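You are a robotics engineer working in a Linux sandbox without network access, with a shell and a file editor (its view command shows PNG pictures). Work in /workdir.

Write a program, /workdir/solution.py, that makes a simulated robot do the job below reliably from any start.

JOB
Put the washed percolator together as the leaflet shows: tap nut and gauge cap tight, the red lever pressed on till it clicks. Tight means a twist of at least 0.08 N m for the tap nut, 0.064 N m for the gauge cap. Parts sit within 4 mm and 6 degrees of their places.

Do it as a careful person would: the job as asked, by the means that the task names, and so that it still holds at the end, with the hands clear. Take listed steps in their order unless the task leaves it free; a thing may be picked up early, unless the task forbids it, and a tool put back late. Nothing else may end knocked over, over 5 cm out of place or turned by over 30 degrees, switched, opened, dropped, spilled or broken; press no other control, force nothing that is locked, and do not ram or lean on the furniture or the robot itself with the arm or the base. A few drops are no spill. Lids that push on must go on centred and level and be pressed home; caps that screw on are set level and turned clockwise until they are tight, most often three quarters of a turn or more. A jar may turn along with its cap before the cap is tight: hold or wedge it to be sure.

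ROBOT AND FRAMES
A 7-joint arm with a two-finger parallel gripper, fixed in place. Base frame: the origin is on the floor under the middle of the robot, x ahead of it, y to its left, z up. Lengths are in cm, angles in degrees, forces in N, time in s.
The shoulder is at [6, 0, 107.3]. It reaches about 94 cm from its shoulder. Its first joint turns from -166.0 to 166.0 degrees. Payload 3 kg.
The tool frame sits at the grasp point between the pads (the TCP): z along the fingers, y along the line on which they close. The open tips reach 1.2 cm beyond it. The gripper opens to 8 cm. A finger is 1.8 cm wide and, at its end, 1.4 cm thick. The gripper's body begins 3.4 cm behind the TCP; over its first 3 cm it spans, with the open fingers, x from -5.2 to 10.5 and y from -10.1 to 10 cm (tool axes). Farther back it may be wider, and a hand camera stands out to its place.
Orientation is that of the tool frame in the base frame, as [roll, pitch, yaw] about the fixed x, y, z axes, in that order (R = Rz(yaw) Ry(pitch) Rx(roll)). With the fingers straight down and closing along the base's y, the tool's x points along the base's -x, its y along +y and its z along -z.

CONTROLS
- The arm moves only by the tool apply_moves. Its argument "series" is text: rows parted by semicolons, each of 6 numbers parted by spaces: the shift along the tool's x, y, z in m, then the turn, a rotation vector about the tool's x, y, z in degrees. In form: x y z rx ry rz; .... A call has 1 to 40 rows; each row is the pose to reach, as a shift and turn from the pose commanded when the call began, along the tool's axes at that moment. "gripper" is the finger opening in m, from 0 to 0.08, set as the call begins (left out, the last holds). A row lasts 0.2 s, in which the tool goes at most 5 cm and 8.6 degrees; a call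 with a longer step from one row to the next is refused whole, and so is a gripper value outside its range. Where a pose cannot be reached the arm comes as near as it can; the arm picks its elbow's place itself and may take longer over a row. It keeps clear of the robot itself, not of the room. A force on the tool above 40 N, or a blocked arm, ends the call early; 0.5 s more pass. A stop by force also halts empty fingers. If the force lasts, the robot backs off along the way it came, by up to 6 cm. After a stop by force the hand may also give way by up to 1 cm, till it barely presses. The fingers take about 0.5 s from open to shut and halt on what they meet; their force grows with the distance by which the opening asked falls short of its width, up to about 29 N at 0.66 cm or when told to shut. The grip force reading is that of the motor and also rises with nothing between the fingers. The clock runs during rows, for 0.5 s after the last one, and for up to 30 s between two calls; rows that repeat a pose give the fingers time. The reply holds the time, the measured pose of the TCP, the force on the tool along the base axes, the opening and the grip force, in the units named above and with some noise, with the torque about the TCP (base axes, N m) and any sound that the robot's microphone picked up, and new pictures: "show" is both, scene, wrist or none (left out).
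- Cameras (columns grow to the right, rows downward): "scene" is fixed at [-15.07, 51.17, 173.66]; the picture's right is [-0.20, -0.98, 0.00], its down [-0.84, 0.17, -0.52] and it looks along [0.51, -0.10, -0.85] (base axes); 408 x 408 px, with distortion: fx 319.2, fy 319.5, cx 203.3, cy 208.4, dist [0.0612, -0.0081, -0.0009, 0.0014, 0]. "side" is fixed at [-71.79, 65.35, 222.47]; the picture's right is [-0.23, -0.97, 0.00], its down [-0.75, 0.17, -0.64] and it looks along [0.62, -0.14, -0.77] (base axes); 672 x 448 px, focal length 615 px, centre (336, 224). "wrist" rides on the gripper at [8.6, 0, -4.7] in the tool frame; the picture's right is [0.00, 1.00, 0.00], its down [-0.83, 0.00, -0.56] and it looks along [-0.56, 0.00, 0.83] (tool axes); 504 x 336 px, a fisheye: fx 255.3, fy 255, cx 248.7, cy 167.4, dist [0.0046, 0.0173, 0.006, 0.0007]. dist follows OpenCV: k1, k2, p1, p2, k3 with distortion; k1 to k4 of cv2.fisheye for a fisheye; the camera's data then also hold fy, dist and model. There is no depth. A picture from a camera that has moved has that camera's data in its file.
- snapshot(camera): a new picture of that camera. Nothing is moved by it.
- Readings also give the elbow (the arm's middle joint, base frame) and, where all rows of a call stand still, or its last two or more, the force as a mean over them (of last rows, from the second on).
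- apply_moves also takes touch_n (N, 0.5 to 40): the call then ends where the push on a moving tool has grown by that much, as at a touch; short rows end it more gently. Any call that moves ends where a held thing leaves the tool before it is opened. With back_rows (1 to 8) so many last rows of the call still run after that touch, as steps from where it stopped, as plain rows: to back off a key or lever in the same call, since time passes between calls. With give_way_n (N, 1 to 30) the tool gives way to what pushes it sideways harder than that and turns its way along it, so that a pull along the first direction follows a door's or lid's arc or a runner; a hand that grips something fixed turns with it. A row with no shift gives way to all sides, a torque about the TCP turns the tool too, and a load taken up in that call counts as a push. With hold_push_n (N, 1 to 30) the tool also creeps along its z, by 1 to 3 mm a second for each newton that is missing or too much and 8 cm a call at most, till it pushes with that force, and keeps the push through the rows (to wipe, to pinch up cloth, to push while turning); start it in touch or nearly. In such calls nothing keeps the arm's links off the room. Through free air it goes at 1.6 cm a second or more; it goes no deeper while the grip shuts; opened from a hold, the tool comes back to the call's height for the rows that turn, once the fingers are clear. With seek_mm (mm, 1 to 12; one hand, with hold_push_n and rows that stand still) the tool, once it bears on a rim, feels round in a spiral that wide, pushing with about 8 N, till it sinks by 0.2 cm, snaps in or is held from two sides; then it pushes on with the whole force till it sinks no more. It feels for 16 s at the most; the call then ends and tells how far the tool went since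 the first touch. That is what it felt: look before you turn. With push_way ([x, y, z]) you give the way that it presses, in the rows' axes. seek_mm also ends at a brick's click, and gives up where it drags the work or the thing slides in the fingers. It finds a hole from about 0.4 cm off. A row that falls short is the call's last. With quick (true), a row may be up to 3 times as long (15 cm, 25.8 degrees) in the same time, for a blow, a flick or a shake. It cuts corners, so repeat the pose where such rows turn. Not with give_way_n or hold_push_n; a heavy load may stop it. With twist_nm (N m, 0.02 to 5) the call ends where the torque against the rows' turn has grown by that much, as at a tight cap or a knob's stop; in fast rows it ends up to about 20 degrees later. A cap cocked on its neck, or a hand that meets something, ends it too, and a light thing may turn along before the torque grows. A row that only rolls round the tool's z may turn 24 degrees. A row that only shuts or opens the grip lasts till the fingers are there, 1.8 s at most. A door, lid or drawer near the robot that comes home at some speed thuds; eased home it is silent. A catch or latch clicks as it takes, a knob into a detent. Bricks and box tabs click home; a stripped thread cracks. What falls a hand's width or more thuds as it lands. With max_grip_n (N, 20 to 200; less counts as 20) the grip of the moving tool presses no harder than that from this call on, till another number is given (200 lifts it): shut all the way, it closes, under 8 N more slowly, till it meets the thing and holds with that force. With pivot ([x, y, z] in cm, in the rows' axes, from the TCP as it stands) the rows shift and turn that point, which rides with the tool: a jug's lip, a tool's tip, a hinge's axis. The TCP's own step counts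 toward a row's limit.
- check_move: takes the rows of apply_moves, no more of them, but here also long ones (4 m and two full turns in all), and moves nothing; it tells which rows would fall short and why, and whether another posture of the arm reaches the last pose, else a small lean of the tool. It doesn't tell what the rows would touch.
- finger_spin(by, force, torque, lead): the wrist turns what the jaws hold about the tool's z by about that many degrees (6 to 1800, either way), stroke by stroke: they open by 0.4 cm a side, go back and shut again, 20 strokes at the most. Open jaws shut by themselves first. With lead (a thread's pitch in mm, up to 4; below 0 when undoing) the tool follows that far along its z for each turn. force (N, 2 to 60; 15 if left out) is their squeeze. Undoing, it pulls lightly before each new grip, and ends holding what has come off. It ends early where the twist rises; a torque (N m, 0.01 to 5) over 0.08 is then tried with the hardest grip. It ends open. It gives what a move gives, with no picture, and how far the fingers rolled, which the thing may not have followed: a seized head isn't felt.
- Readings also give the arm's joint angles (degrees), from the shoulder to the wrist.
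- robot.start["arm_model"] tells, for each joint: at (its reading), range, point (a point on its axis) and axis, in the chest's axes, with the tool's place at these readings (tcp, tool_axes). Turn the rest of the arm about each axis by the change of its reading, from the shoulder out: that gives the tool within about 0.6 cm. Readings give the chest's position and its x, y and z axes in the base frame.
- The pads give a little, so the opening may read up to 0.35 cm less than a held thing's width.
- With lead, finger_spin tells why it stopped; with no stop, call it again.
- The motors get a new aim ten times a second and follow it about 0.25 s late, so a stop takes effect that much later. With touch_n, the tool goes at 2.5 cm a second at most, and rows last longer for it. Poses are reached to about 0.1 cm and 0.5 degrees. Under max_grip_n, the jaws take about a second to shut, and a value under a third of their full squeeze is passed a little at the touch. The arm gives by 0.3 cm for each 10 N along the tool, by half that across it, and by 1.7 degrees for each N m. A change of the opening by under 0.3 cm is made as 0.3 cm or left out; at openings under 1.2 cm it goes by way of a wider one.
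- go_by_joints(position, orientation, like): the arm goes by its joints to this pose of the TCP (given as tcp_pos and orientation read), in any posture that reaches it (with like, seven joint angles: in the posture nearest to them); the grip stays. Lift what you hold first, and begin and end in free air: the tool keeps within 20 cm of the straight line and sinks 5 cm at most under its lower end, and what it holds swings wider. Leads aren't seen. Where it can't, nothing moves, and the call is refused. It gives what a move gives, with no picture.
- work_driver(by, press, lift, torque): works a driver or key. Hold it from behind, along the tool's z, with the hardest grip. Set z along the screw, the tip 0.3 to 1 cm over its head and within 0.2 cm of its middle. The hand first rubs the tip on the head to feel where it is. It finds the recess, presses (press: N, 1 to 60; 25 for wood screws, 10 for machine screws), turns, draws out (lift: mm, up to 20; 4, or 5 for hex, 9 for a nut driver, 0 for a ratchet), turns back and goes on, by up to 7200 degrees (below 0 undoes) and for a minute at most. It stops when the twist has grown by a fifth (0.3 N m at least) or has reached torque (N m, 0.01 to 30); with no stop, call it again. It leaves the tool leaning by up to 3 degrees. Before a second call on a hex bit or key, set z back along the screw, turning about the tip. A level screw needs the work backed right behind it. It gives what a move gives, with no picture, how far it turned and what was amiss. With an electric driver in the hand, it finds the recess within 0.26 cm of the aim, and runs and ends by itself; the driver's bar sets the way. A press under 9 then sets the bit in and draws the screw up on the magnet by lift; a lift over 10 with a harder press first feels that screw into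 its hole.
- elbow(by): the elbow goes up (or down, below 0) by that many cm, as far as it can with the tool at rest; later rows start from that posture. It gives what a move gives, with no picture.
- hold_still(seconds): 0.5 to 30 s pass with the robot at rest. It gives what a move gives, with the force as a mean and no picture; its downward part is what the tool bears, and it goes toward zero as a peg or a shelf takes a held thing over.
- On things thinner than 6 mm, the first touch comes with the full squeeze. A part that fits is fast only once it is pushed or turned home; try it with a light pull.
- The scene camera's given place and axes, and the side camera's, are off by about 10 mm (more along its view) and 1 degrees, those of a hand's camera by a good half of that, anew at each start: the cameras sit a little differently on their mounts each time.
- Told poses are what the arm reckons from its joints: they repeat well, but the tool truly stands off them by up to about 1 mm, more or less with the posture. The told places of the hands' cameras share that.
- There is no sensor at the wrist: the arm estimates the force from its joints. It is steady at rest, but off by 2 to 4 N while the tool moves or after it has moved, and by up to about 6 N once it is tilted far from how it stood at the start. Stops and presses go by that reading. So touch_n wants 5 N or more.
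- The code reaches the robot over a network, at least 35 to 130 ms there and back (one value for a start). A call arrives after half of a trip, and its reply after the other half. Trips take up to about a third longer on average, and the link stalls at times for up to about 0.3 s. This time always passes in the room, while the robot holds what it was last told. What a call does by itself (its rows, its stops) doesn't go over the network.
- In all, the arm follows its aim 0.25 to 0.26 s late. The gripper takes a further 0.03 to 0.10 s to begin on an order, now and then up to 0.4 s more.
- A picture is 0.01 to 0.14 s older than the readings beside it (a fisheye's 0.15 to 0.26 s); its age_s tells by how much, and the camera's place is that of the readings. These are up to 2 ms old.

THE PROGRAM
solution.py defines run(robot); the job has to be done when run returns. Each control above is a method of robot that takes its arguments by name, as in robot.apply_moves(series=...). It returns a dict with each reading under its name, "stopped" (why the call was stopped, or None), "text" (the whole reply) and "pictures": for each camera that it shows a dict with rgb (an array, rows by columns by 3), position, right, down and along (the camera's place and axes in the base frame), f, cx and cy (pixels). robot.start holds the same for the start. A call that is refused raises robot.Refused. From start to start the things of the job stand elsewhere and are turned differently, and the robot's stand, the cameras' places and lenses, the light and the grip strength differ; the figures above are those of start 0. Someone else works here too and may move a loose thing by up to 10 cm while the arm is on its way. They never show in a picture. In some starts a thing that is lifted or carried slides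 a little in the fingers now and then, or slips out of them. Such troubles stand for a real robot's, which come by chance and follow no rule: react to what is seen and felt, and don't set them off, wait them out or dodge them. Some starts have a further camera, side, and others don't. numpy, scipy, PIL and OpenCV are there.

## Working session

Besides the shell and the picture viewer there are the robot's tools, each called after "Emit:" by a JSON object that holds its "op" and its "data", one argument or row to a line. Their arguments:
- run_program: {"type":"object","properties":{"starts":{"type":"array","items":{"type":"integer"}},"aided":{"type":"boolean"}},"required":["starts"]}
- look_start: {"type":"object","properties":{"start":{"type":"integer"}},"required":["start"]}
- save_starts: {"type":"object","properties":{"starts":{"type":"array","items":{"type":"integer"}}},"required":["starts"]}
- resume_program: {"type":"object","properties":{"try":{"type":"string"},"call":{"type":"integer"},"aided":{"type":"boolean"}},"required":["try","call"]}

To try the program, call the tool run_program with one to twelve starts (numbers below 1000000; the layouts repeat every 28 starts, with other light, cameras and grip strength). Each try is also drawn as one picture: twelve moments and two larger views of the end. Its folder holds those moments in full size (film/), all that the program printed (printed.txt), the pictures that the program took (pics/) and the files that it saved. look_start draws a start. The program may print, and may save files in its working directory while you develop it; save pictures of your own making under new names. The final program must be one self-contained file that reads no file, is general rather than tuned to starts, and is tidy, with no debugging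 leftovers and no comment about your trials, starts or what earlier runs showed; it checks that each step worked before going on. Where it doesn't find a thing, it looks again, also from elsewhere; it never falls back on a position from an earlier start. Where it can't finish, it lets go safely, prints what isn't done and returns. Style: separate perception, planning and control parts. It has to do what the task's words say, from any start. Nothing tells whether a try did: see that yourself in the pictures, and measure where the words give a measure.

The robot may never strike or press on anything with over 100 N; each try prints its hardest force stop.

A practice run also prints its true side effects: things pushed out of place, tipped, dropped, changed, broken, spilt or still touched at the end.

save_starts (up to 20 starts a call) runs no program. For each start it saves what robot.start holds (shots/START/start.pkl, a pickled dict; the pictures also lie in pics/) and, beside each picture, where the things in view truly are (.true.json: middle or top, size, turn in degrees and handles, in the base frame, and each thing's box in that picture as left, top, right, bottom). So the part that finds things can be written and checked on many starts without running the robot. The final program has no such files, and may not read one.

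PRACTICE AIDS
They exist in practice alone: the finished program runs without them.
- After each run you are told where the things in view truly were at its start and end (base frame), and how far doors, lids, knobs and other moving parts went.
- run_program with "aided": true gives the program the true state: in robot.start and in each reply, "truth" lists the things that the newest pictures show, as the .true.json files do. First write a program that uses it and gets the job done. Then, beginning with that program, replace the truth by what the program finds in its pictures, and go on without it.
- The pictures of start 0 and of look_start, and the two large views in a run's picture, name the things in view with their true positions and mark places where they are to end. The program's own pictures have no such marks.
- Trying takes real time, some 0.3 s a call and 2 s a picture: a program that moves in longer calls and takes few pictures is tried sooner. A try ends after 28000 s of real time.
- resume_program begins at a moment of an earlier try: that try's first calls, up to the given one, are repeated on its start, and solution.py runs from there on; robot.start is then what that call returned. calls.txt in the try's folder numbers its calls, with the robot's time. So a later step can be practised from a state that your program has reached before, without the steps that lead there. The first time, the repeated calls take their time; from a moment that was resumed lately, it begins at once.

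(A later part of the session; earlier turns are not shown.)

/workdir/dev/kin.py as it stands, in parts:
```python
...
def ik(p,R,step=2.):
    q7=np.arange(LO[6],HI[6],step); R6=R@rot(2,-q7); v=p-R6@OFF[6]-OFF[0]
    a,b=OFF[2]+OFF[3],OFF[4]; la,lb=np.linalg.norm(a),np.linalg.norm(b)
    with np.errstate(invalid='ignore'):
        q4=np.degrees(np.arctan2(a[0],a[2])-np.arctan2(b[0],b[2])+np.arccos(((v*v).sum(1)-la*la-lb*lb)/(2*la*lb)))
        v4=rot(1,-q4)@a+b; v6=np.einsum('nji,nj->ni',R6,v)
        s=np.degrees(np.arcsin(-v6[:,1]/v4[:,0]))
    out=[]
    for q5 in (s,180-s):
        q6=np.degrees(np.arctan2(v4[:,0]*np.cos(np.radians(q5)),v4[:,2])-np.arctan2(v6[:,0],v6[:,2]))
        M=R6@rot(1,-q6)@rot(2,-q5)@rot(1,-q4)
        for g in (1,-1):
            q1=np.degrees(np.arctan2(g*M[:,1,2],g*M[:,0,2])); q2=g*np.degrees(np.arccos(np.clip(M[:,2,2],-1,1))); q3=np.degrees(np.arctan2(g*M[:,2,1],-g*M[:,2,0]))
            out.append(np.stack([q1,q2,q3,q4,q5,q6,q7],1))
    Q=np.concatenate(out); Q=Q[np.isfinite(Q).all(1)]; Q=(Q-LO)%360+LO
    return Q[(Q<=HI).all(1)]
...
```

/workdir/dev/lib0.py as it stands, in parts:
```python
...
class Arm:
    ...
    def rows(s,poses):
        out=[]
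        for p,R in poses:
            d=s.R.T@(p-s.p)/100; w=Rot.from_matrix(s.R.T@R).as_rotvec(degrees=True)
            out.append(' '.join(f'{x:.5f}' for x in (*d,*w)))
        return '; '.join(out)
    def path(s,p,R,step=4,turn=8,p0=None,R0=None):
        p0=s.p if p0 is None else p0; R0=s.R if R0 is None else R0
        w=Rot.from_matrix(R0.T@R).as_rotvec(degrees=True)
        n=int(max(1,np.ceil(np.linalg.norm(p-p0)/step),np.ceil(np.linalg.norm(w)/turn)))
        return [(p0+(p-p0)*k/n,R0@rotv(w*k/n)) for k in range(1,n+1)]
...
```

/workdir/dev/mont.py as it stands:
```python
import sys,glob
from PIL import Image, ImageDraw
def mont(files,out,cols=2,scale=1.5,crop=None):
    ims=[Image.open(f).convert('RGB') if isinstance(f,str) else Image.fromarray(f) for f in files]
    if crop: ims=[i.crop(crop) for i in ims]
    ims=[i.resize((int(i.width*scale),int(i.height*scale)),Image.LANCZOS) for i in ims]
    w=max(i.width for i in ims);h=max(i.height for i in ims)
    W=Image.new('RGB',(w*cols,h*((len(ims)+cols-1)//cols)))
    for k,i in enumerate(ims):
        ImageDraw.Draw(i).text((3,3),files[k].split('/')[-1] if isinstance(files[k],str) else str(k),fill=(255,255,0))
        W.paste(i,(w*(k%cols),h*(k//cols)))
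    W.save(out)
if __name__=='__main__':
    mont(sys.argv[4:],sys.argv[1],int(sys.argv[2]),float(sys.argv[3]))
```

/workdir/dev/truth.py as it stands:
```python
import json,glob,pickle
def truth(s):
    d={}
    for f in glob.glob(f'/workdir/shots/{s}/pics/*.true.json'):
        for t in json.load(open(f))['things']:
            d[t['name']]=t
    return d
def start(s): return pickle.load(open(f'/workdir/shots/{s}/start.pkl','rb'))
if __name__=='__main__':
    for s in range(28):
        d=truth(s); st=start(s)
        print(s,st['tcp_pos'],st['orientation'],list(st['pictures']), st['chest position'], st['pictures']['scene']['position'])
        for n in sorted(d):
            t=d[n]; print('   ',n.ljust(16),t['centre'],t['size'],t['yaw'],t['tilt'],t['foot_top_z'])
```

```bash
mkdir -p /workdir/src; cd /workdir; cat > src/a_geometry.py <<'E'
"""Puts the percolator together: tap, sight gauge, pump, basket, plate and lid.

Lengths are in cm, angles in degrees, forces in N. The file has four parts: the shapes of
the things, perception (hand camera), planning (arm model) and control (moves and job steps).
"""
from dataclasses import dataclass, field

import cv2
import numpy as np
from scipy import ndimage
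from scipy.optimize import least_squares
from scipy.spatial.transform import Rotation

# ======================================================================================
# Geometry
# ======================================================================================

UP = np.array([0.0, 0.0, 1.0])


class Trouble(Exception):
    """A step did not go as it should."""


def norm(v):
    return np.linalg.norm(v, axis=-1)


def unit(v):
    v = np.asarray(v, float)
    return v / (norm(v)[..., None] + 1e-12)


def heading(angle):
    """The level unit vector at this azimuth."""
    a = np.radians(angle)
    return np.stack([np.cos(a), np.sin(a), np.zeros_like(a)], -1)


def azimuth(v):
    return np.degrees(np.arctan2(v[..., 1], v[..., 0]))


def wrap(angle):
    return (angle + 180.0) % 360.0 - 180.0


def angle_between(a, b):
    return np.degrees(np.arccos(np.clip(unit(a) @ unit(b), -1, 1)))


def at_height(p, z):
    return np.array([p[0], p[1], z])


def spin(axis, angle):
    """Rotation matrices about the coordinate axis 0, 1 or 2."""
    a = np.radians(angle)
    i, j = (axis + 1) % 3, (axis + 2) % 3
    R = np.zeros(np.shape(a) + (3, 3))
    R[..., axis, axis] = 1
    R[..., i, i] = R[..., j, j] = np.cos(a)
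    R[..., j, i], R[..., i, j] = np.sin(a), -np.sin(a)
    return R


def from_rotvec(v):
    return Rotation.from_rotvec(np.array(v, float), degrees=True).as_matrix()


def to_rotvec(R):
    return Rotation.from_matrix(R).as_rotvec(degrees=True)


class Pose:
    """A place p and axes R. Calling it maps points from its own frame to the outer one."""

    def __init__(self, p=(0, 0, 0), R=np.eye(3)):
        self.p, self.R = np.array(p, float), np.array(R, float)

    def __call__(self, points):
        return np.asarray(points, float) @ self.R.T + self.p

    def __matmul__(self, other):
        return Pose(self(other.p), self.R @ other.R)

    @property
    def axis(self):
        return self.R[:, 2]

    @property
    def tilt(self):
        return angle_between(self.axis, UP)

    def inverse(self):
        return Pose(-self.R.T @ self.p, self.R.T)

    def shifted(self, shift):
        return Pose(self.p + shift, self.R)

    def raised(self, height):
        return self.shifted(height * UP)


def hand_pose(p, facing, lean=0.0):
    """Fingers down at p with the camera towards `facing`; a positive lean lowers the camera."""
    return Pose(p, spin(2, facing) @ spin(0, 180.0) @ spin(1, -lean))


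E
cat > src/d_planning.py <<'E'
# ======================================================================================
# Planning: arm model, free space and routes
# ======================================================================================

LINKS = np.array([[6, 0, 107.3], [0, 0, 0], [0, 0, 31.6], [8.25, 0, 0], [-8.25, 0, 38.4],
                  [0, 0, 0], [-8.8, 0, 20.7]])
SHOULDER = LINKS[0]
JOINT_MIN = np.array([-164.0, -99, -164, 6, -164, -33, -209])
JOINT_MAX = np.array([164.0, 99, 164, 174, 164, 179, 119])

# Balls (x, y, z, radius) that cover the arm, by the number of the joint that carries them.
LINK_BALLS = {
    3: np.array([[0, 0, 0, 7.5], [-8.25, 0, 10, 6.5]]),
    4: np.array([[0, 4.5, 0, 5.5], [0, 8, 0, 5.2], [0, 8.5, -6, 4], [0, 7.5, -11, 4],
                 [0, 4, -16, 5.2], [0, 0, -21, 6], [0, 0, -26, 6]]),
    5: np.array([[0, 0, 0, 5.4], [-4.4, 0, 0, 5], [-8.8, 0, -4, 5.2], [-8.8, 0, 1.5, 5]]),
    6: np.array([[0, 0, -13.7, 4.8], [0, -4.5, -12.7, 3], [0, -7.2, -12.2, 2.5]]),
}
HAND_BALLS = np.array(
    [[x, y, -5.0, 1.6] for x in (-1.6, 0, 1.6) for y in np.linspace(-8.6, 8.6, 13)]
    + [[x, y, -8.4, 1.6] for x in (-1.6, 1.6) for y in np.linspace(-8.6, 8.6, 7)]
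    + [[x, y, z, r] for y in (-1.1, 1.1) for x, z, r in
       ((-4.5, -5.1, 0.8), (-4.5, -7, 0.8), (8.3, -5.4, 1.1), (9.9, -7.4, 1.2), (6.5, -6.5, 1.3))])
FINGER_BALLS = np.array([[-0.3, 0.7, 0.5, 0.72], [0.3, 0.7, 0.5, 0.72], [-0.3, 0.75, -0.6, 0.75],
                         [0.3, 0.75, -0.6, 0.75], [0, 1.35, -1.8, 1.05], [0, 1.7, -3.1, 1.1]])
NO_LOAD = np.zeros((0, 4))
LINK_MARGIN, HAND_MARGIN, JOINT_MARGIN = 1.2, 0.25, 4.0


def joint_frames(q):
    """Place and axes of each joint's frame for postures q (..., 7); the last is the tool's."""
    p, R, frames = 0, np.broadcast_to(np.eye(3), q.shape[:-1] + (3, 3)), []
    for i, link in enumerate(LINKS):
        p = p + R @ link
        R = R @ spin(2 - i % 2, q[..., i])
        frames.append((p, R))
    return frames


def postures(pose, step=2.0):
    """All postures that reach a pose, sampled along the last joint's range."""
    q7 = np.arange(JOINT_MIN[6], JOINT_MAX[6], step)
    R6 = pose.R @ spin(2, -q7)
    reach = pose.p - R6 @ LINKS[6] - SHOULDER
    upper, fore = LINKS[2] + LINKS[3], LINKS[4]
    with np.errstate(invalid="ignore"):
        bend = np.arccos((norm(reach) ** 2 - upper @ upper - fore @ fore)
                         / (2 * norm(upper) * norm(fore)))
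        q4 = np.degrees(np.arctan2(upper[0], upper[2]) - np.arctan2(fore[0], fore[2]) + bend)
        in_fore, in_wrist = spin(1, -q4) @ upper + fore, np.einsum("nji,nj->ni", R6, reach)
        roll = np.degrees(np.arcsin(-in_wrist[:, 1] / in_fore[:, 0]))
    found = []
    for q5 in (roll, 180 - roll):
        q6 = np.degrees(np.arctan2(in_fore[:, 0] * np.cos(np.radians(q5)), in_fore[:, 2])
                        - np.arctan2(in_wrist[:, 0], in_wrist[:, 2]))
        M = R6 @ spin(1, -q6) @ spin(2, -q5) @ spin(1, -q4)
        for s in (1, -1):
            q1, q3 = azimuth(s * M[:, :, 2]), azimuth(s * M[:, 2] * [-1, 1, 1])
            q2 = s * np.degrees(np.arccos(np.clip(M[:, 2, 2], -1, 1)))
            found.append(np.stack([q1, q2, q3, q4, q5, q6, q7], 1))
    q = np.concatenate(found)
    q = (q[np.isfinite(q).all(1)] - JOINT_MIN) % 360 + JOINT_MIN
    return q[joint_room(q) > JOINT_MARGIN]


def joint_room(q):
    return np.minimum(q - JOINT_MIN, JOINT_MAX - q).min(-1)


def awkwardness(q):
    """Grows as the elbow leaves the top, the shoulder twists or a joint nears its end."""
    frames = joint_frames(q)
    reach, elbow = unit(frames[4][0] - SHOULDER), frames[3][0] - SHOULDER
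    side = unit(np.cross(UP, reach))
    swivel = np.degrees(np.arctan2((elbow * side).sum(-1), (elbow * np.cross(reach, side)).sum(-1)))
    return (np.abs(swivel) / 30) ** 2 + (q[..., 2] / 70) ** 2 + np.maximum(0, 1 - joint_room(q) / 25)


def follow(q, poses):
    """How postures q (n, 7) change as the tool follows the poses by least joint motion.

    Returns the postures (poses, n, 7) and whether each kept up smoothly.
    """
    trail, smooth = [], np.ones(len(q), bool)
    for pose in poses:
        before = q
        for _ in range(3):
            frames = joint_frames(q)
            p, R = frames[-1]
            axes = np.stack([F[:, :, 2 - i % 2] for i, (_, F) in enumerate(frames)], 1)
            arms = np.stack([p - origin for origin, _ in frames], 1) / 100
            J = np.concatenate([np.cross(axes, arms), axes], 2)
            error = np.concatenate([(pose.p - p) / 100,
                                    np.cross(R, pose.R, axisa=1, axisb=0).sum(1) / 2], 1)
            gain = np.linalg.solve(J.transpose(0, 2, 1) @ J + 1e-5 * np.eye(6), error[..., None])
            q = q + np.degrees((J @ gain)[..., 0])
        smooth &= (norm(error) < 0.002) & (np.abs(q - before).max(1) < 25)
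        trail.append(q)
    return np.array(trail), smooth


def steps_for(length, turn, step, turn_step):
    return np.arange(1, 1 + (n := int(max(1, np.ceil(length / step), np.ceil(turn / turn_step))))) / n


def line(a, b, step=2.5, turn_step=7.0):
    """Poses along the straight way from a to b, without a."""
    turn = to_rotvec(a.R.T @ b.R)
    return [Pose(a.p + t * (b.p - a.p), a.R @ from_rotvec(t * turn))
            for t in steps_for(norm(b.p - a.p), norm(turn), step, turn_step)]


def polyline(a, stations):
    return [pose for u, v in zip([a, *stations], stations) for pose in line(u, v)]


def arc(a, b, long_way=False, step=4.0, turn_step=7.5):
    """Poses from a to b round the shoulder; the hand turns the short or the long way."""
    (ra, za), (rb, zb) = [(norm((x.p - SHOULDER)[:2]), x.p[2]) for x in (a, b)]
    start = azimuth(a.p - SHOULDER)
    sweep = wrap(azimuth(b.p - SHOULDER) - start)
    turn = to_rotvec(a.R.T @ spin(2, -sweep) @ b.R)
    if long_way:
        turn = turn - 360 * unit(turn)
    length = norm([np.radians(sweep) * max(ra, rb), rb - ra, zb - za])
    return [Pose(at_height(SHOULDER + (ra + t * (rb - ra)) * heading(start + t * sweep),
                           za + t * (zb - za)),
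                 spin(2, t * sweep) @ a.R @ from_rotvec(t * turn))
            for t in steps_for(length, norm(turn) + abs(sweep), step, turn_step)]


class Space:
    """The table top and the upright, maybe hollow, posts (x, y, inner, outer, top) on it."""

    def __init__(self, floor, posts):
        self.floor, self.posts = floor, np.array(posts, float).reshape(-1, 5)

    def gap(self, p, R, balls, floor=True):
        """The least gap of balls that ride on frames p (..., 3), R (..., 3, 3)."""
        centres = balls[:, :3] @ np.swapaxes(R, -1, -2) + p[..., None, :]
        x, y, z = (centres[..., k, None] for k in range(3))
        px, py, inner, outer, top = self.posts.T
        distance = np.hypot(x - px, y - py)
        across, above = np.maximum(distance - outer, np.where(inner > 0, inner - distance, -9)), z - top
        gap = (np.hypot(np.maximum(across, 0), np.maximum(above, 0))
               + np.minimum(np.maximum(across, above), 0)).min(-1, initial=99.0)
        if floor:
            gap = np.minimum(gap, centres[..., 2] - self.floor)
        return (gap - balls[:, 3]).min(-1, initial=99.0)

    def hand_gap(self, p, R, opening):
        finger = FINGER_BALLS + [0, opening / 2, 0, 0]
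        fingers = np.concatenate([finger, finger * [1, -1, 1, 1]])
        return np.minimum(self.gap(p, R, HAND_BALLS) - HAND_MARGIN, self.gap(p, R, fingers, False))

    def link_gap(self, q):
        frames = joint_frames(q)
        return np.min([self.gap(*frames[i], balls) for i, balls in LINK_BALLS.items()], 0) - LINK_MARGIN

    def way_gap(self, poses, opening, load=NO_LOAD):
        """The least gap of the hand and its load at these poses."""
        p, R = np.array([x.p for x in poses]), np.array([x.R for x in poses])
        return min(self.hand_gap(p, R, opening).min(), self.gap(p, R, load).min())


def strain(q, poses, space):
    """A cost for following the poses from each of the postures q; infinite where it can't."""
    trail, smooth = follow(q, poses)
    gap = space.link_gap(trail).min(0)
    cost = awkwardness(trail).max(0) + np.maximum(0, 3 - gap)
    return np.where(smooth & (gap > 0) & (joint_room(trail).min(0) > JOINT_MARGIN), cost, np.inf)


def best_posture(stations, space, near=None):
    """The posture at the first station from which the others are passed best, and its cost."""
    q = postures(stations[0])
    q = q[awkwardness(q) < 14]
    if not len(q):
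        return None, np.inf
    q = q[::1 + len(q) // 40]
    cost = strain(q, [stations[0], *polyline(stations[0], stations[1:])], space)
    best = np.argmin(cost if near is None else cost + np.abs(q - near).max(1) / 150)
    return q[best], cost[best]


@dataclass
class Route:
    """Rows to a place, then maybe a move by the joints (pose, posture), then more rows."""
    first: list
    by_joints: tuple = None
    last: list = field(default_factory=list)


def routes(q, start, stations, space, opening, load):
    """Yields routes to the first station after which the others can be passed, lowest first."""
    goal, onward = stations[0], polyline(stations[0], stations[1:])
    _, ideal = best_posture(stations, space)
    if not np.isfinite(ideal):
        return
    top = max(start.p[2], goal.p[2])
    for height in (None, top, top + 3, top + 7, top + 12, top + 18, top + 26, top + 34):
        a, b = [x if height is None else Pose(at_height(x.p, height), x.R) for x in (start, goal)]
        rise, sink = line(start, a), line(b, goal)
        for long_way in (False, True):
            across = arc(a, b, long_way)
            if (space.way_gap(across, opening, load) > 0.6
                    and strain(q[None], rise + across + sink + onward, space)[0] < ideal + 2):
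                yield Route([rise, across, sink])
        if height is None or not np.isfinite(strain(q[None], rise, space)[0]):
            continue
        lifted = follow(q[None], rise)[0][-1, 0]
        posture, cost = best_posture([b, *stations], space, lifted)
        if cost < ideal + 2:
            swing = np.linspace(lifted, posture, 25)
            poses = [Pose(*x) for x in zip(*joint_frames(swing)[-1])]
            if space.way_gap(poses, opening, load) > 2 and space.link_gap(swing).min() > 0.5:
                yield Route([rise], (b, posture), [sink])


E
cat > /tmp/z.py <<'E'
import sys,time; sys.path.insert(0,'dev')
exec(open('src/a_geometry.py').read()); exec(open('src/d_planning.py').read())
from truth import *
np.set_printoptions(precision=1,suppress=True,linewidth=200)
def world(s,skip=(),cap=True):
    d=truth(s); P=d['percolator']; t=P['yaw']-90; c=np.array(P['centre'])-4.4*heading(t)
    posts=[(*c[:2],9.7,10.1,98.6),(*(c+17.5*heading(t))[:2],0,2.1,91.6),(*(c+13.5*heading(t+45))[:2],0,1.5,100.8 if cap else 98.6)]
    for sg in (90,-90):
        for k in (-2.2,0,2.2): posts.append((*(c+12.2*heading(t+sg)+k*heading(t))[:2],0,1.9,96.5))
    for n,r,h in (('filter basket',7,5),('spreader plate',7.2,2),('pump stem',1.3,15.2),('sight tube',.6,16.6),('percolator lid',10.3,2.7)):
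        if n not in skip: posts.append((*d[n]['centre'][:2],0,r,d[n]['foot_top_z'][0]+h))
    return d,c,t,Space(74.8,posts)
if __name__=='__main__':
  for s in range(28):
    d,c,t,S=world(s,('pump stem','sight tube')); st=np.array(d['pump stem']['centre']); top=d['pump stem']['foot_top_z'][1]; az=azimuth(st-SHOULDER)
    t0=time.time(); o=[]
    for ln in (0,15,30,45,60):
        best=(np.inf,)
        for da in range(-180,180,30) if ln==0 else (-40,-20,0,20,40):
            for sg in ((1,) if ln==0 else (1,-1)):
                g=hand_pose(at_height(st,top-.8),az+180+da+(180 if sg<0 else 0),sg*ln); back=g.shifted(-4*g.axis).raised(2)
                if S.way_gap([g],4)<0: continue
                q,cost=best_posture([back,g],S)
                if cost<best[0]: best=(round(float(cost),1),da,sg)
        o.append(best)
    d,c,t,S=world(s,('pump stem','sight tube','filter basket')); b=np.array(d['filter basket']['centre']); az=azimuth(b-SHOULDER); best=[]
    for da in range(-180,180,30):
        g=hand_pose(at_height(b,79.5),az+180+da)
        best.append(best_posture([g.raised(8),g],S)[1] if S.way_gap([g],4)>0 else -1)
    print(s,round(norm((st-SHOULDER)[:2])),o,'basket',round(norm((b-SHOULDER)[:2])),min(x for x in best if x>0).round(1),round(time.time()-t0,1))
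E
cp /tmp/z.py dev/w0.py; python3 dev/w0.py
```

```text
0 89 [(inf,), (inf,), (0.0, 20, 1), (0.0, 20, 1), (0.1, 0, -1)] basket 68 4.9 0.2
1 87 [(inf,), (inf,), (0.0, 20, 1), (0.0, 40, 1), (0.0, 40, 1)] basket 67 7.7 0.2
2 84 [(inf,), (0.0, -40, 1), (0.0, -40, 1), (0.0, -40, 1), (0.1, 20, 1)] basket 74 4.8 0.3
3 73 [(0.0, -180, 1), (0.0, -40, 1), (0.0, -40, 1), (0.0, -40, -1), (0.0, 20, 1)] basket 62 4.7 0.3
4 77 [(0.0, -180, 1), (0.0, -40, 1), (0.0, -40, 1), (0.0, -40, -1), (0.0, 20, -1)] basket 69 4.4 0.3
5 87 [(inf,), (inf,), (0.0, 20, 1), (0.0, 40, 1), (0.0, 40, 1)] basket 68 8.4 0.2
6 73 [(0.0, -180, 1), (0.0, 40, 1), (0.1, 40, 1), (0.3, 40, 1), (2.4, 20, 1)] basket 62 4.1 0.3
7 74 [(0.0, -180, 1), (0.0, -40, 1), (0.0, -40, 1), (0.0, -40, -1), (0.0, 20, -1)] basket 66 6.3 0.3
8 87 [(inf,), (inf,), (0.0, 20, 1), (0.0, 20, 1), (0.0, 40, 1)] basket 71 12.6 0.2
9 79 [(0.0, -180, 1), (0.0, -40, 1), (0.0, -40, 1), (0.0, -40, -1), (0.0, -20, -1)] basket 74 4.1 0.3
10 90 [(inf,), (inf,), (0.0, 0, 1), (0.0, -20, 1), (0.0, 40, 1)] basket 79 inf 0.2
11 87 [(inf,), (inf,), (0.0, 40, 1), (2.1, 40, 1), (inf,)] basket 69 4.8 0.2
12 79 [(0.0, -180, 1), (0.0, -40, 1), (0.0, -20, 1), (0.0, 0, 1), (0.0, 20, -1)] basket 70 4.8 0.3
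13 84 [(inf,), (0.0, -40, 1), (0.0, -40, 1), (0.0, -40, 1), (0.0, -40, -1)] basket 74 5.8 0.2
14 79 [(0.0, -180, 1), (0.0, -40, 1), (0.0, -40, 1), (0.0, -40, -1), (0.1, 20, 1)] basket 70 6.0 0.3Traceback (most recent call last):
  File "/workdir/dev/w0.py", line 30, in <module>
    print(s,round(norm((st-SHOULDER)[:2])),o,'basket',round(norm((b-SHOULDER)[:2])),min(x for x in best if x>0).round(1),round(time.time()-t0,1))
                                                                                    ^^^^^^^^^^^^^^^^^^^^^^^^^^^^^^^^^
AttributeError: 'float' object has no attribute 'round'
```

```bash
cd /workdir; python3 - <<'E'
s=open('dev/w0.py').read()
a=s.index("    d,c,t,S=world(s,('pump stem','sight tube','filter basket'))")
s=s[:a]+'''    d,c,t,S=world(s,('pump stem','sight tube','filter basket')); b=np.array(d['filter basket']['centre']); az=azimuth(b-SHOULDER); ob=[]
    for ln in (0,8,15):
        best=(np.inf,)
        for da in range(-180,180,30):
            g=hand_pose(at_height(b,79.5),az+180+da,ln)
            if S.way_gap([g],4)<0: continue
            q,cost=best_posture([g.raised(8),g],S)
            if cost<best[0]: best=(round(float(cost),1),da,*q.round().astype(int).tolist()) if ln==0 else (round(float(cost),1),da)
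        ob.append(best)
    print(s,round(norm((st-SHOULDER)[:2])),[x[0] for x in o],'basket',round(norm((b-SHOULDER)[:2])),ob)
'''
open('dev/w0.py','w').write(s)
E
python3 dev/w0.py
```

```text
0 89 [inf, inf, 0.0, 0.0, 0.1] basket 68 [(4.9, 150, -22, 50, 51, 95, -45, 58, -125), (3.1, 90), (1.4, 120)]
1 87 [inf, inf, 0.0, 0.0, 0.0] basket 67 [(7.7, -30, -31, 66, 70, 94, -65, 70, 63), (3.9, 120), (2.2, 120)]
2 84 [inf, 0.0, 0.0, 0.0, 0.1] basket 74 [(4.8, -180, -9, 58, 45, 74, -42, 65, -161), (1.7, 120), (0.0, 120)]
3 73 [0.0, 0.0, 0.0, 0.0, 0.0] basket 62 [(4.7, 150, -71, 43, 53, 108, -44, 52, -123), (2.7, 120), (0.2, 120)]
4 77 [0.0, 0.0, 0.0, 0.0, 0.0] basket 69 [(4.4, 150, -11, 48, 44, 92, -38, 56, -129), (2.6, 120), (0.4, 120)]
5 87 [inf, inf, 0.0, 0.0, 0.0] basket 68 [(8.4, -180, -30, 70, 73, 90, -69, 74, -147), (4.6, 120), (1.9, 120)]
6 73 [0.0, 0.0, 0.1, 0.3, 2.4] basket 62 [(4.1, -180, -22, 40, 50, 110, -40, 50, -155), (2.9, 90), (1.6, 120)]
7 74 [0.0, 0.0, 0.0, 0.0, 0.0] basket 66 [(6.3, -150, -31, 57, 63, 98, -57, 63, -179), (3.7, 150), (1.3, 120)]
8 87 [inf, inf, 0.0, 0.0, 0.0] basket 71 [(12.6, -150, -34, 85, 86, 83, -84, 87, -177), (2.9, 120), (0.5, 120)]
9 79 [0.0, 0.0, 0.0, 0.0, 0.0] basket 74 [(4.1, -180, -41, 54, 39, 77, -35, 61, -163), (2.5, 60), (0.7, 120)]
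10 90 [inf, inf, 0.0, 0.0, 0.0] basket 79 [(inf,), (3.8, 120), (1.7, 90)]
11 87 [inf, inf, 0.0, 2.1, inf] basket 69 [(4.8, 150, -19, 51, 48, 91, -43, 59, -127), (2.8, 120), (0.4, 120)]
12 79 [0.0, 0.0, 0.0, 0.0, 0.0] basket 70 [(4.8, 150, -18, 53, 49, 88, -44, 60, -127), (2.7, 120), (0.3, 120)]
13 84 [inf, 0.0, 0.0, 0.0, 0.0] basket 74 [(5.8, -180, -14, 63, 55, 75, -52, 68, -157), (2.7, 120), (0.3, 120)]
14 79 [0.0, 0.0, 0.0, 0.0, 0.1] basket 70 [(6.0, -150, -67, 60, 59, 86, -54, 66, -183), (2.5, 120), (0.1, 120)]
15 88 [inf, inf, 0.0, 0.0, 0.0] basket 82 [(inf,), (10.2, 30), (1.9, 60)]
16 90 [inf, inf, inf, inf, inf] basket 71 [(12.5, -180, -33, 85, 86, 83, -84, 86, -147), (4.7, 120), (1.9, 120)]
17 82 [inf, 0.0, 0.0, 0.0, 0.0] basket 67 [(5.3, 150, -20, 51, 55, 97, -48, 58, -123), (3.8, 60), (1.9, 120)]
18 87 [inf, inf, 0.0, 0.0, 0.0] basket 78 [(inf,), (6.2, 90), (2.4, 90)]
19 92 [inf, inf, inf, 0.1, 0.1] basket 82 [(inf,), (inf,), (2.1, 60)]
20 78 [0.0, 0.0, 0.0, 0.0, 0.0] basket 71 [(inf,), (3.1, 150), (0.7, 150)]
21 78 [0.0, 0.0, 0.0, 0.0, 0.0] basket 73 [(4.5, -180, -1, 54, 43, 80, -38, 61, -161), (2.3, 120), (0.1, 120)]
22 77 [0.0, 0.0, 0.0, 0.0, 0.0] basket 62 [(1.0, -180, -15, 36, 43, 110, -33, 47, -159), (0.5, 90), (0.0, 90)]
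23 83 [inf, 0.0, 0.0, 0.0, 0.0] basket 60 [(2.4, 150, -24, 39, 54, 114, -42, 49, -123), (1.3, 60), (0.2, 120)]
24 76 [0.0, 0.0, 0.0, 0.0, 0.0] basket 66 [(1.9, 150, -13, 45, 47, 99, -39, 54, -127), (1.0, 120), (0.0, 120)]
25 81 [inf, 0.0, 0.0, 0.0, 0.0] basket 77 [(2.8, -180, -32, 56, 18, 63, -17, 63, -173), (0.1, 120), (0.0, 90)]
26 83 [inf, 0.0, 0.0, 0.0, 0.0] basket 71 [(4.3, -180, -5, 50, 41, 86, -36, 58, -161), (2.8, 90), (1.3, 120)]
27 88 [inf, inf, 0.7, 2.8, inf] basket 71 [(4.0, -180, -6, 51, 41, 84, -37, 59, -161), (2.6, 90), (0.8, 120)]
```

```bash
cd /workdir; cat > /tmp/z.py <<'E'
import sys; sys.path.insert(0,'dev')
from w0 import *
for s in (16,11,27):
 for cap in (True,False):
  d,c,t,S=world(s,('pump stem','sight tube'),cap); st=np.array(d['pump stem']['centre']); top=d['pump stem']['foot_top_z'][1]; az=azimuth(st-SHOULDER)
  for short,dz in ((0,.8),(.5,.4)):
    res=[]
    for ln in range(20,80,4):
        for da in range(-80,81,10):
            g=hand_pose(at_height(st,top-dz)+short*heading(az+180+da),az+180+da,ln)
            q=postures(g,1)
            if len(q):
                gap=S.link_gap(q)+LINK_MARGIN; i=gap.argmax(); res.append((gap[i].round(1),ln,da,q[i].round(),awkwardness(q[i]).round(1)))
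    res.sort(key=lambda x:-x[0]); print(s,cap,short,*res[0])
E
python3 /tmp/z.py; python3 dev/mont.py view/a.png 2 1 shots/16/pics/000_side.png shots/19/pics/000_side.png shots/4/pics/000_side.png shots/6/pics/000_side.png
```

```text
16 True 0 0.5 36 20 [ 42.  87. -60.  30.  86.  50. -43.] 5.2
16 True 0.5 1.5 36 30 [ 25.  78.   1.  29.  26.  44. -47.] 0.2
16 False 0 0.5 36 20 [ 42.  87. -60.  30.  86.  50. -43.] 5.2
16 False 0.5 1.5 36 30 [ 25.  78.   1.  29.  26.  44. -47.] 0.2
11 True 0 7.0 72 60 [  3.  92.  67.  34.   6.  53. -95.] 6.9
11 True 0.5 7.6 76 60 [ -0.  94.  72.  37.   5.  52. -97.] 8.1
11 False 0 7.1 72 60 [  3.  91.  64.  34.  10.  53. -96.] 6.3
11 False 0.5 7.6 76 60 [ -0.  94.  72.  37.   5.  52. -97.] 8.1
27 True 0 4.7 76 50 [  17.   74.   21.   48.   74.   48. -116.] 0.6
27 True 0.5 5.1 76 50 [  31.   71.  -12.   50.  104.   60. -117.] 0.2
27 False 0 4.7 76 50 [  17.   74.   21.   48.   74.   48. -116.] 0.6
27 False 0.5 5.1 76 50 [  31.   71.  -12.   50.  104.   60. -117.] 0.2
```

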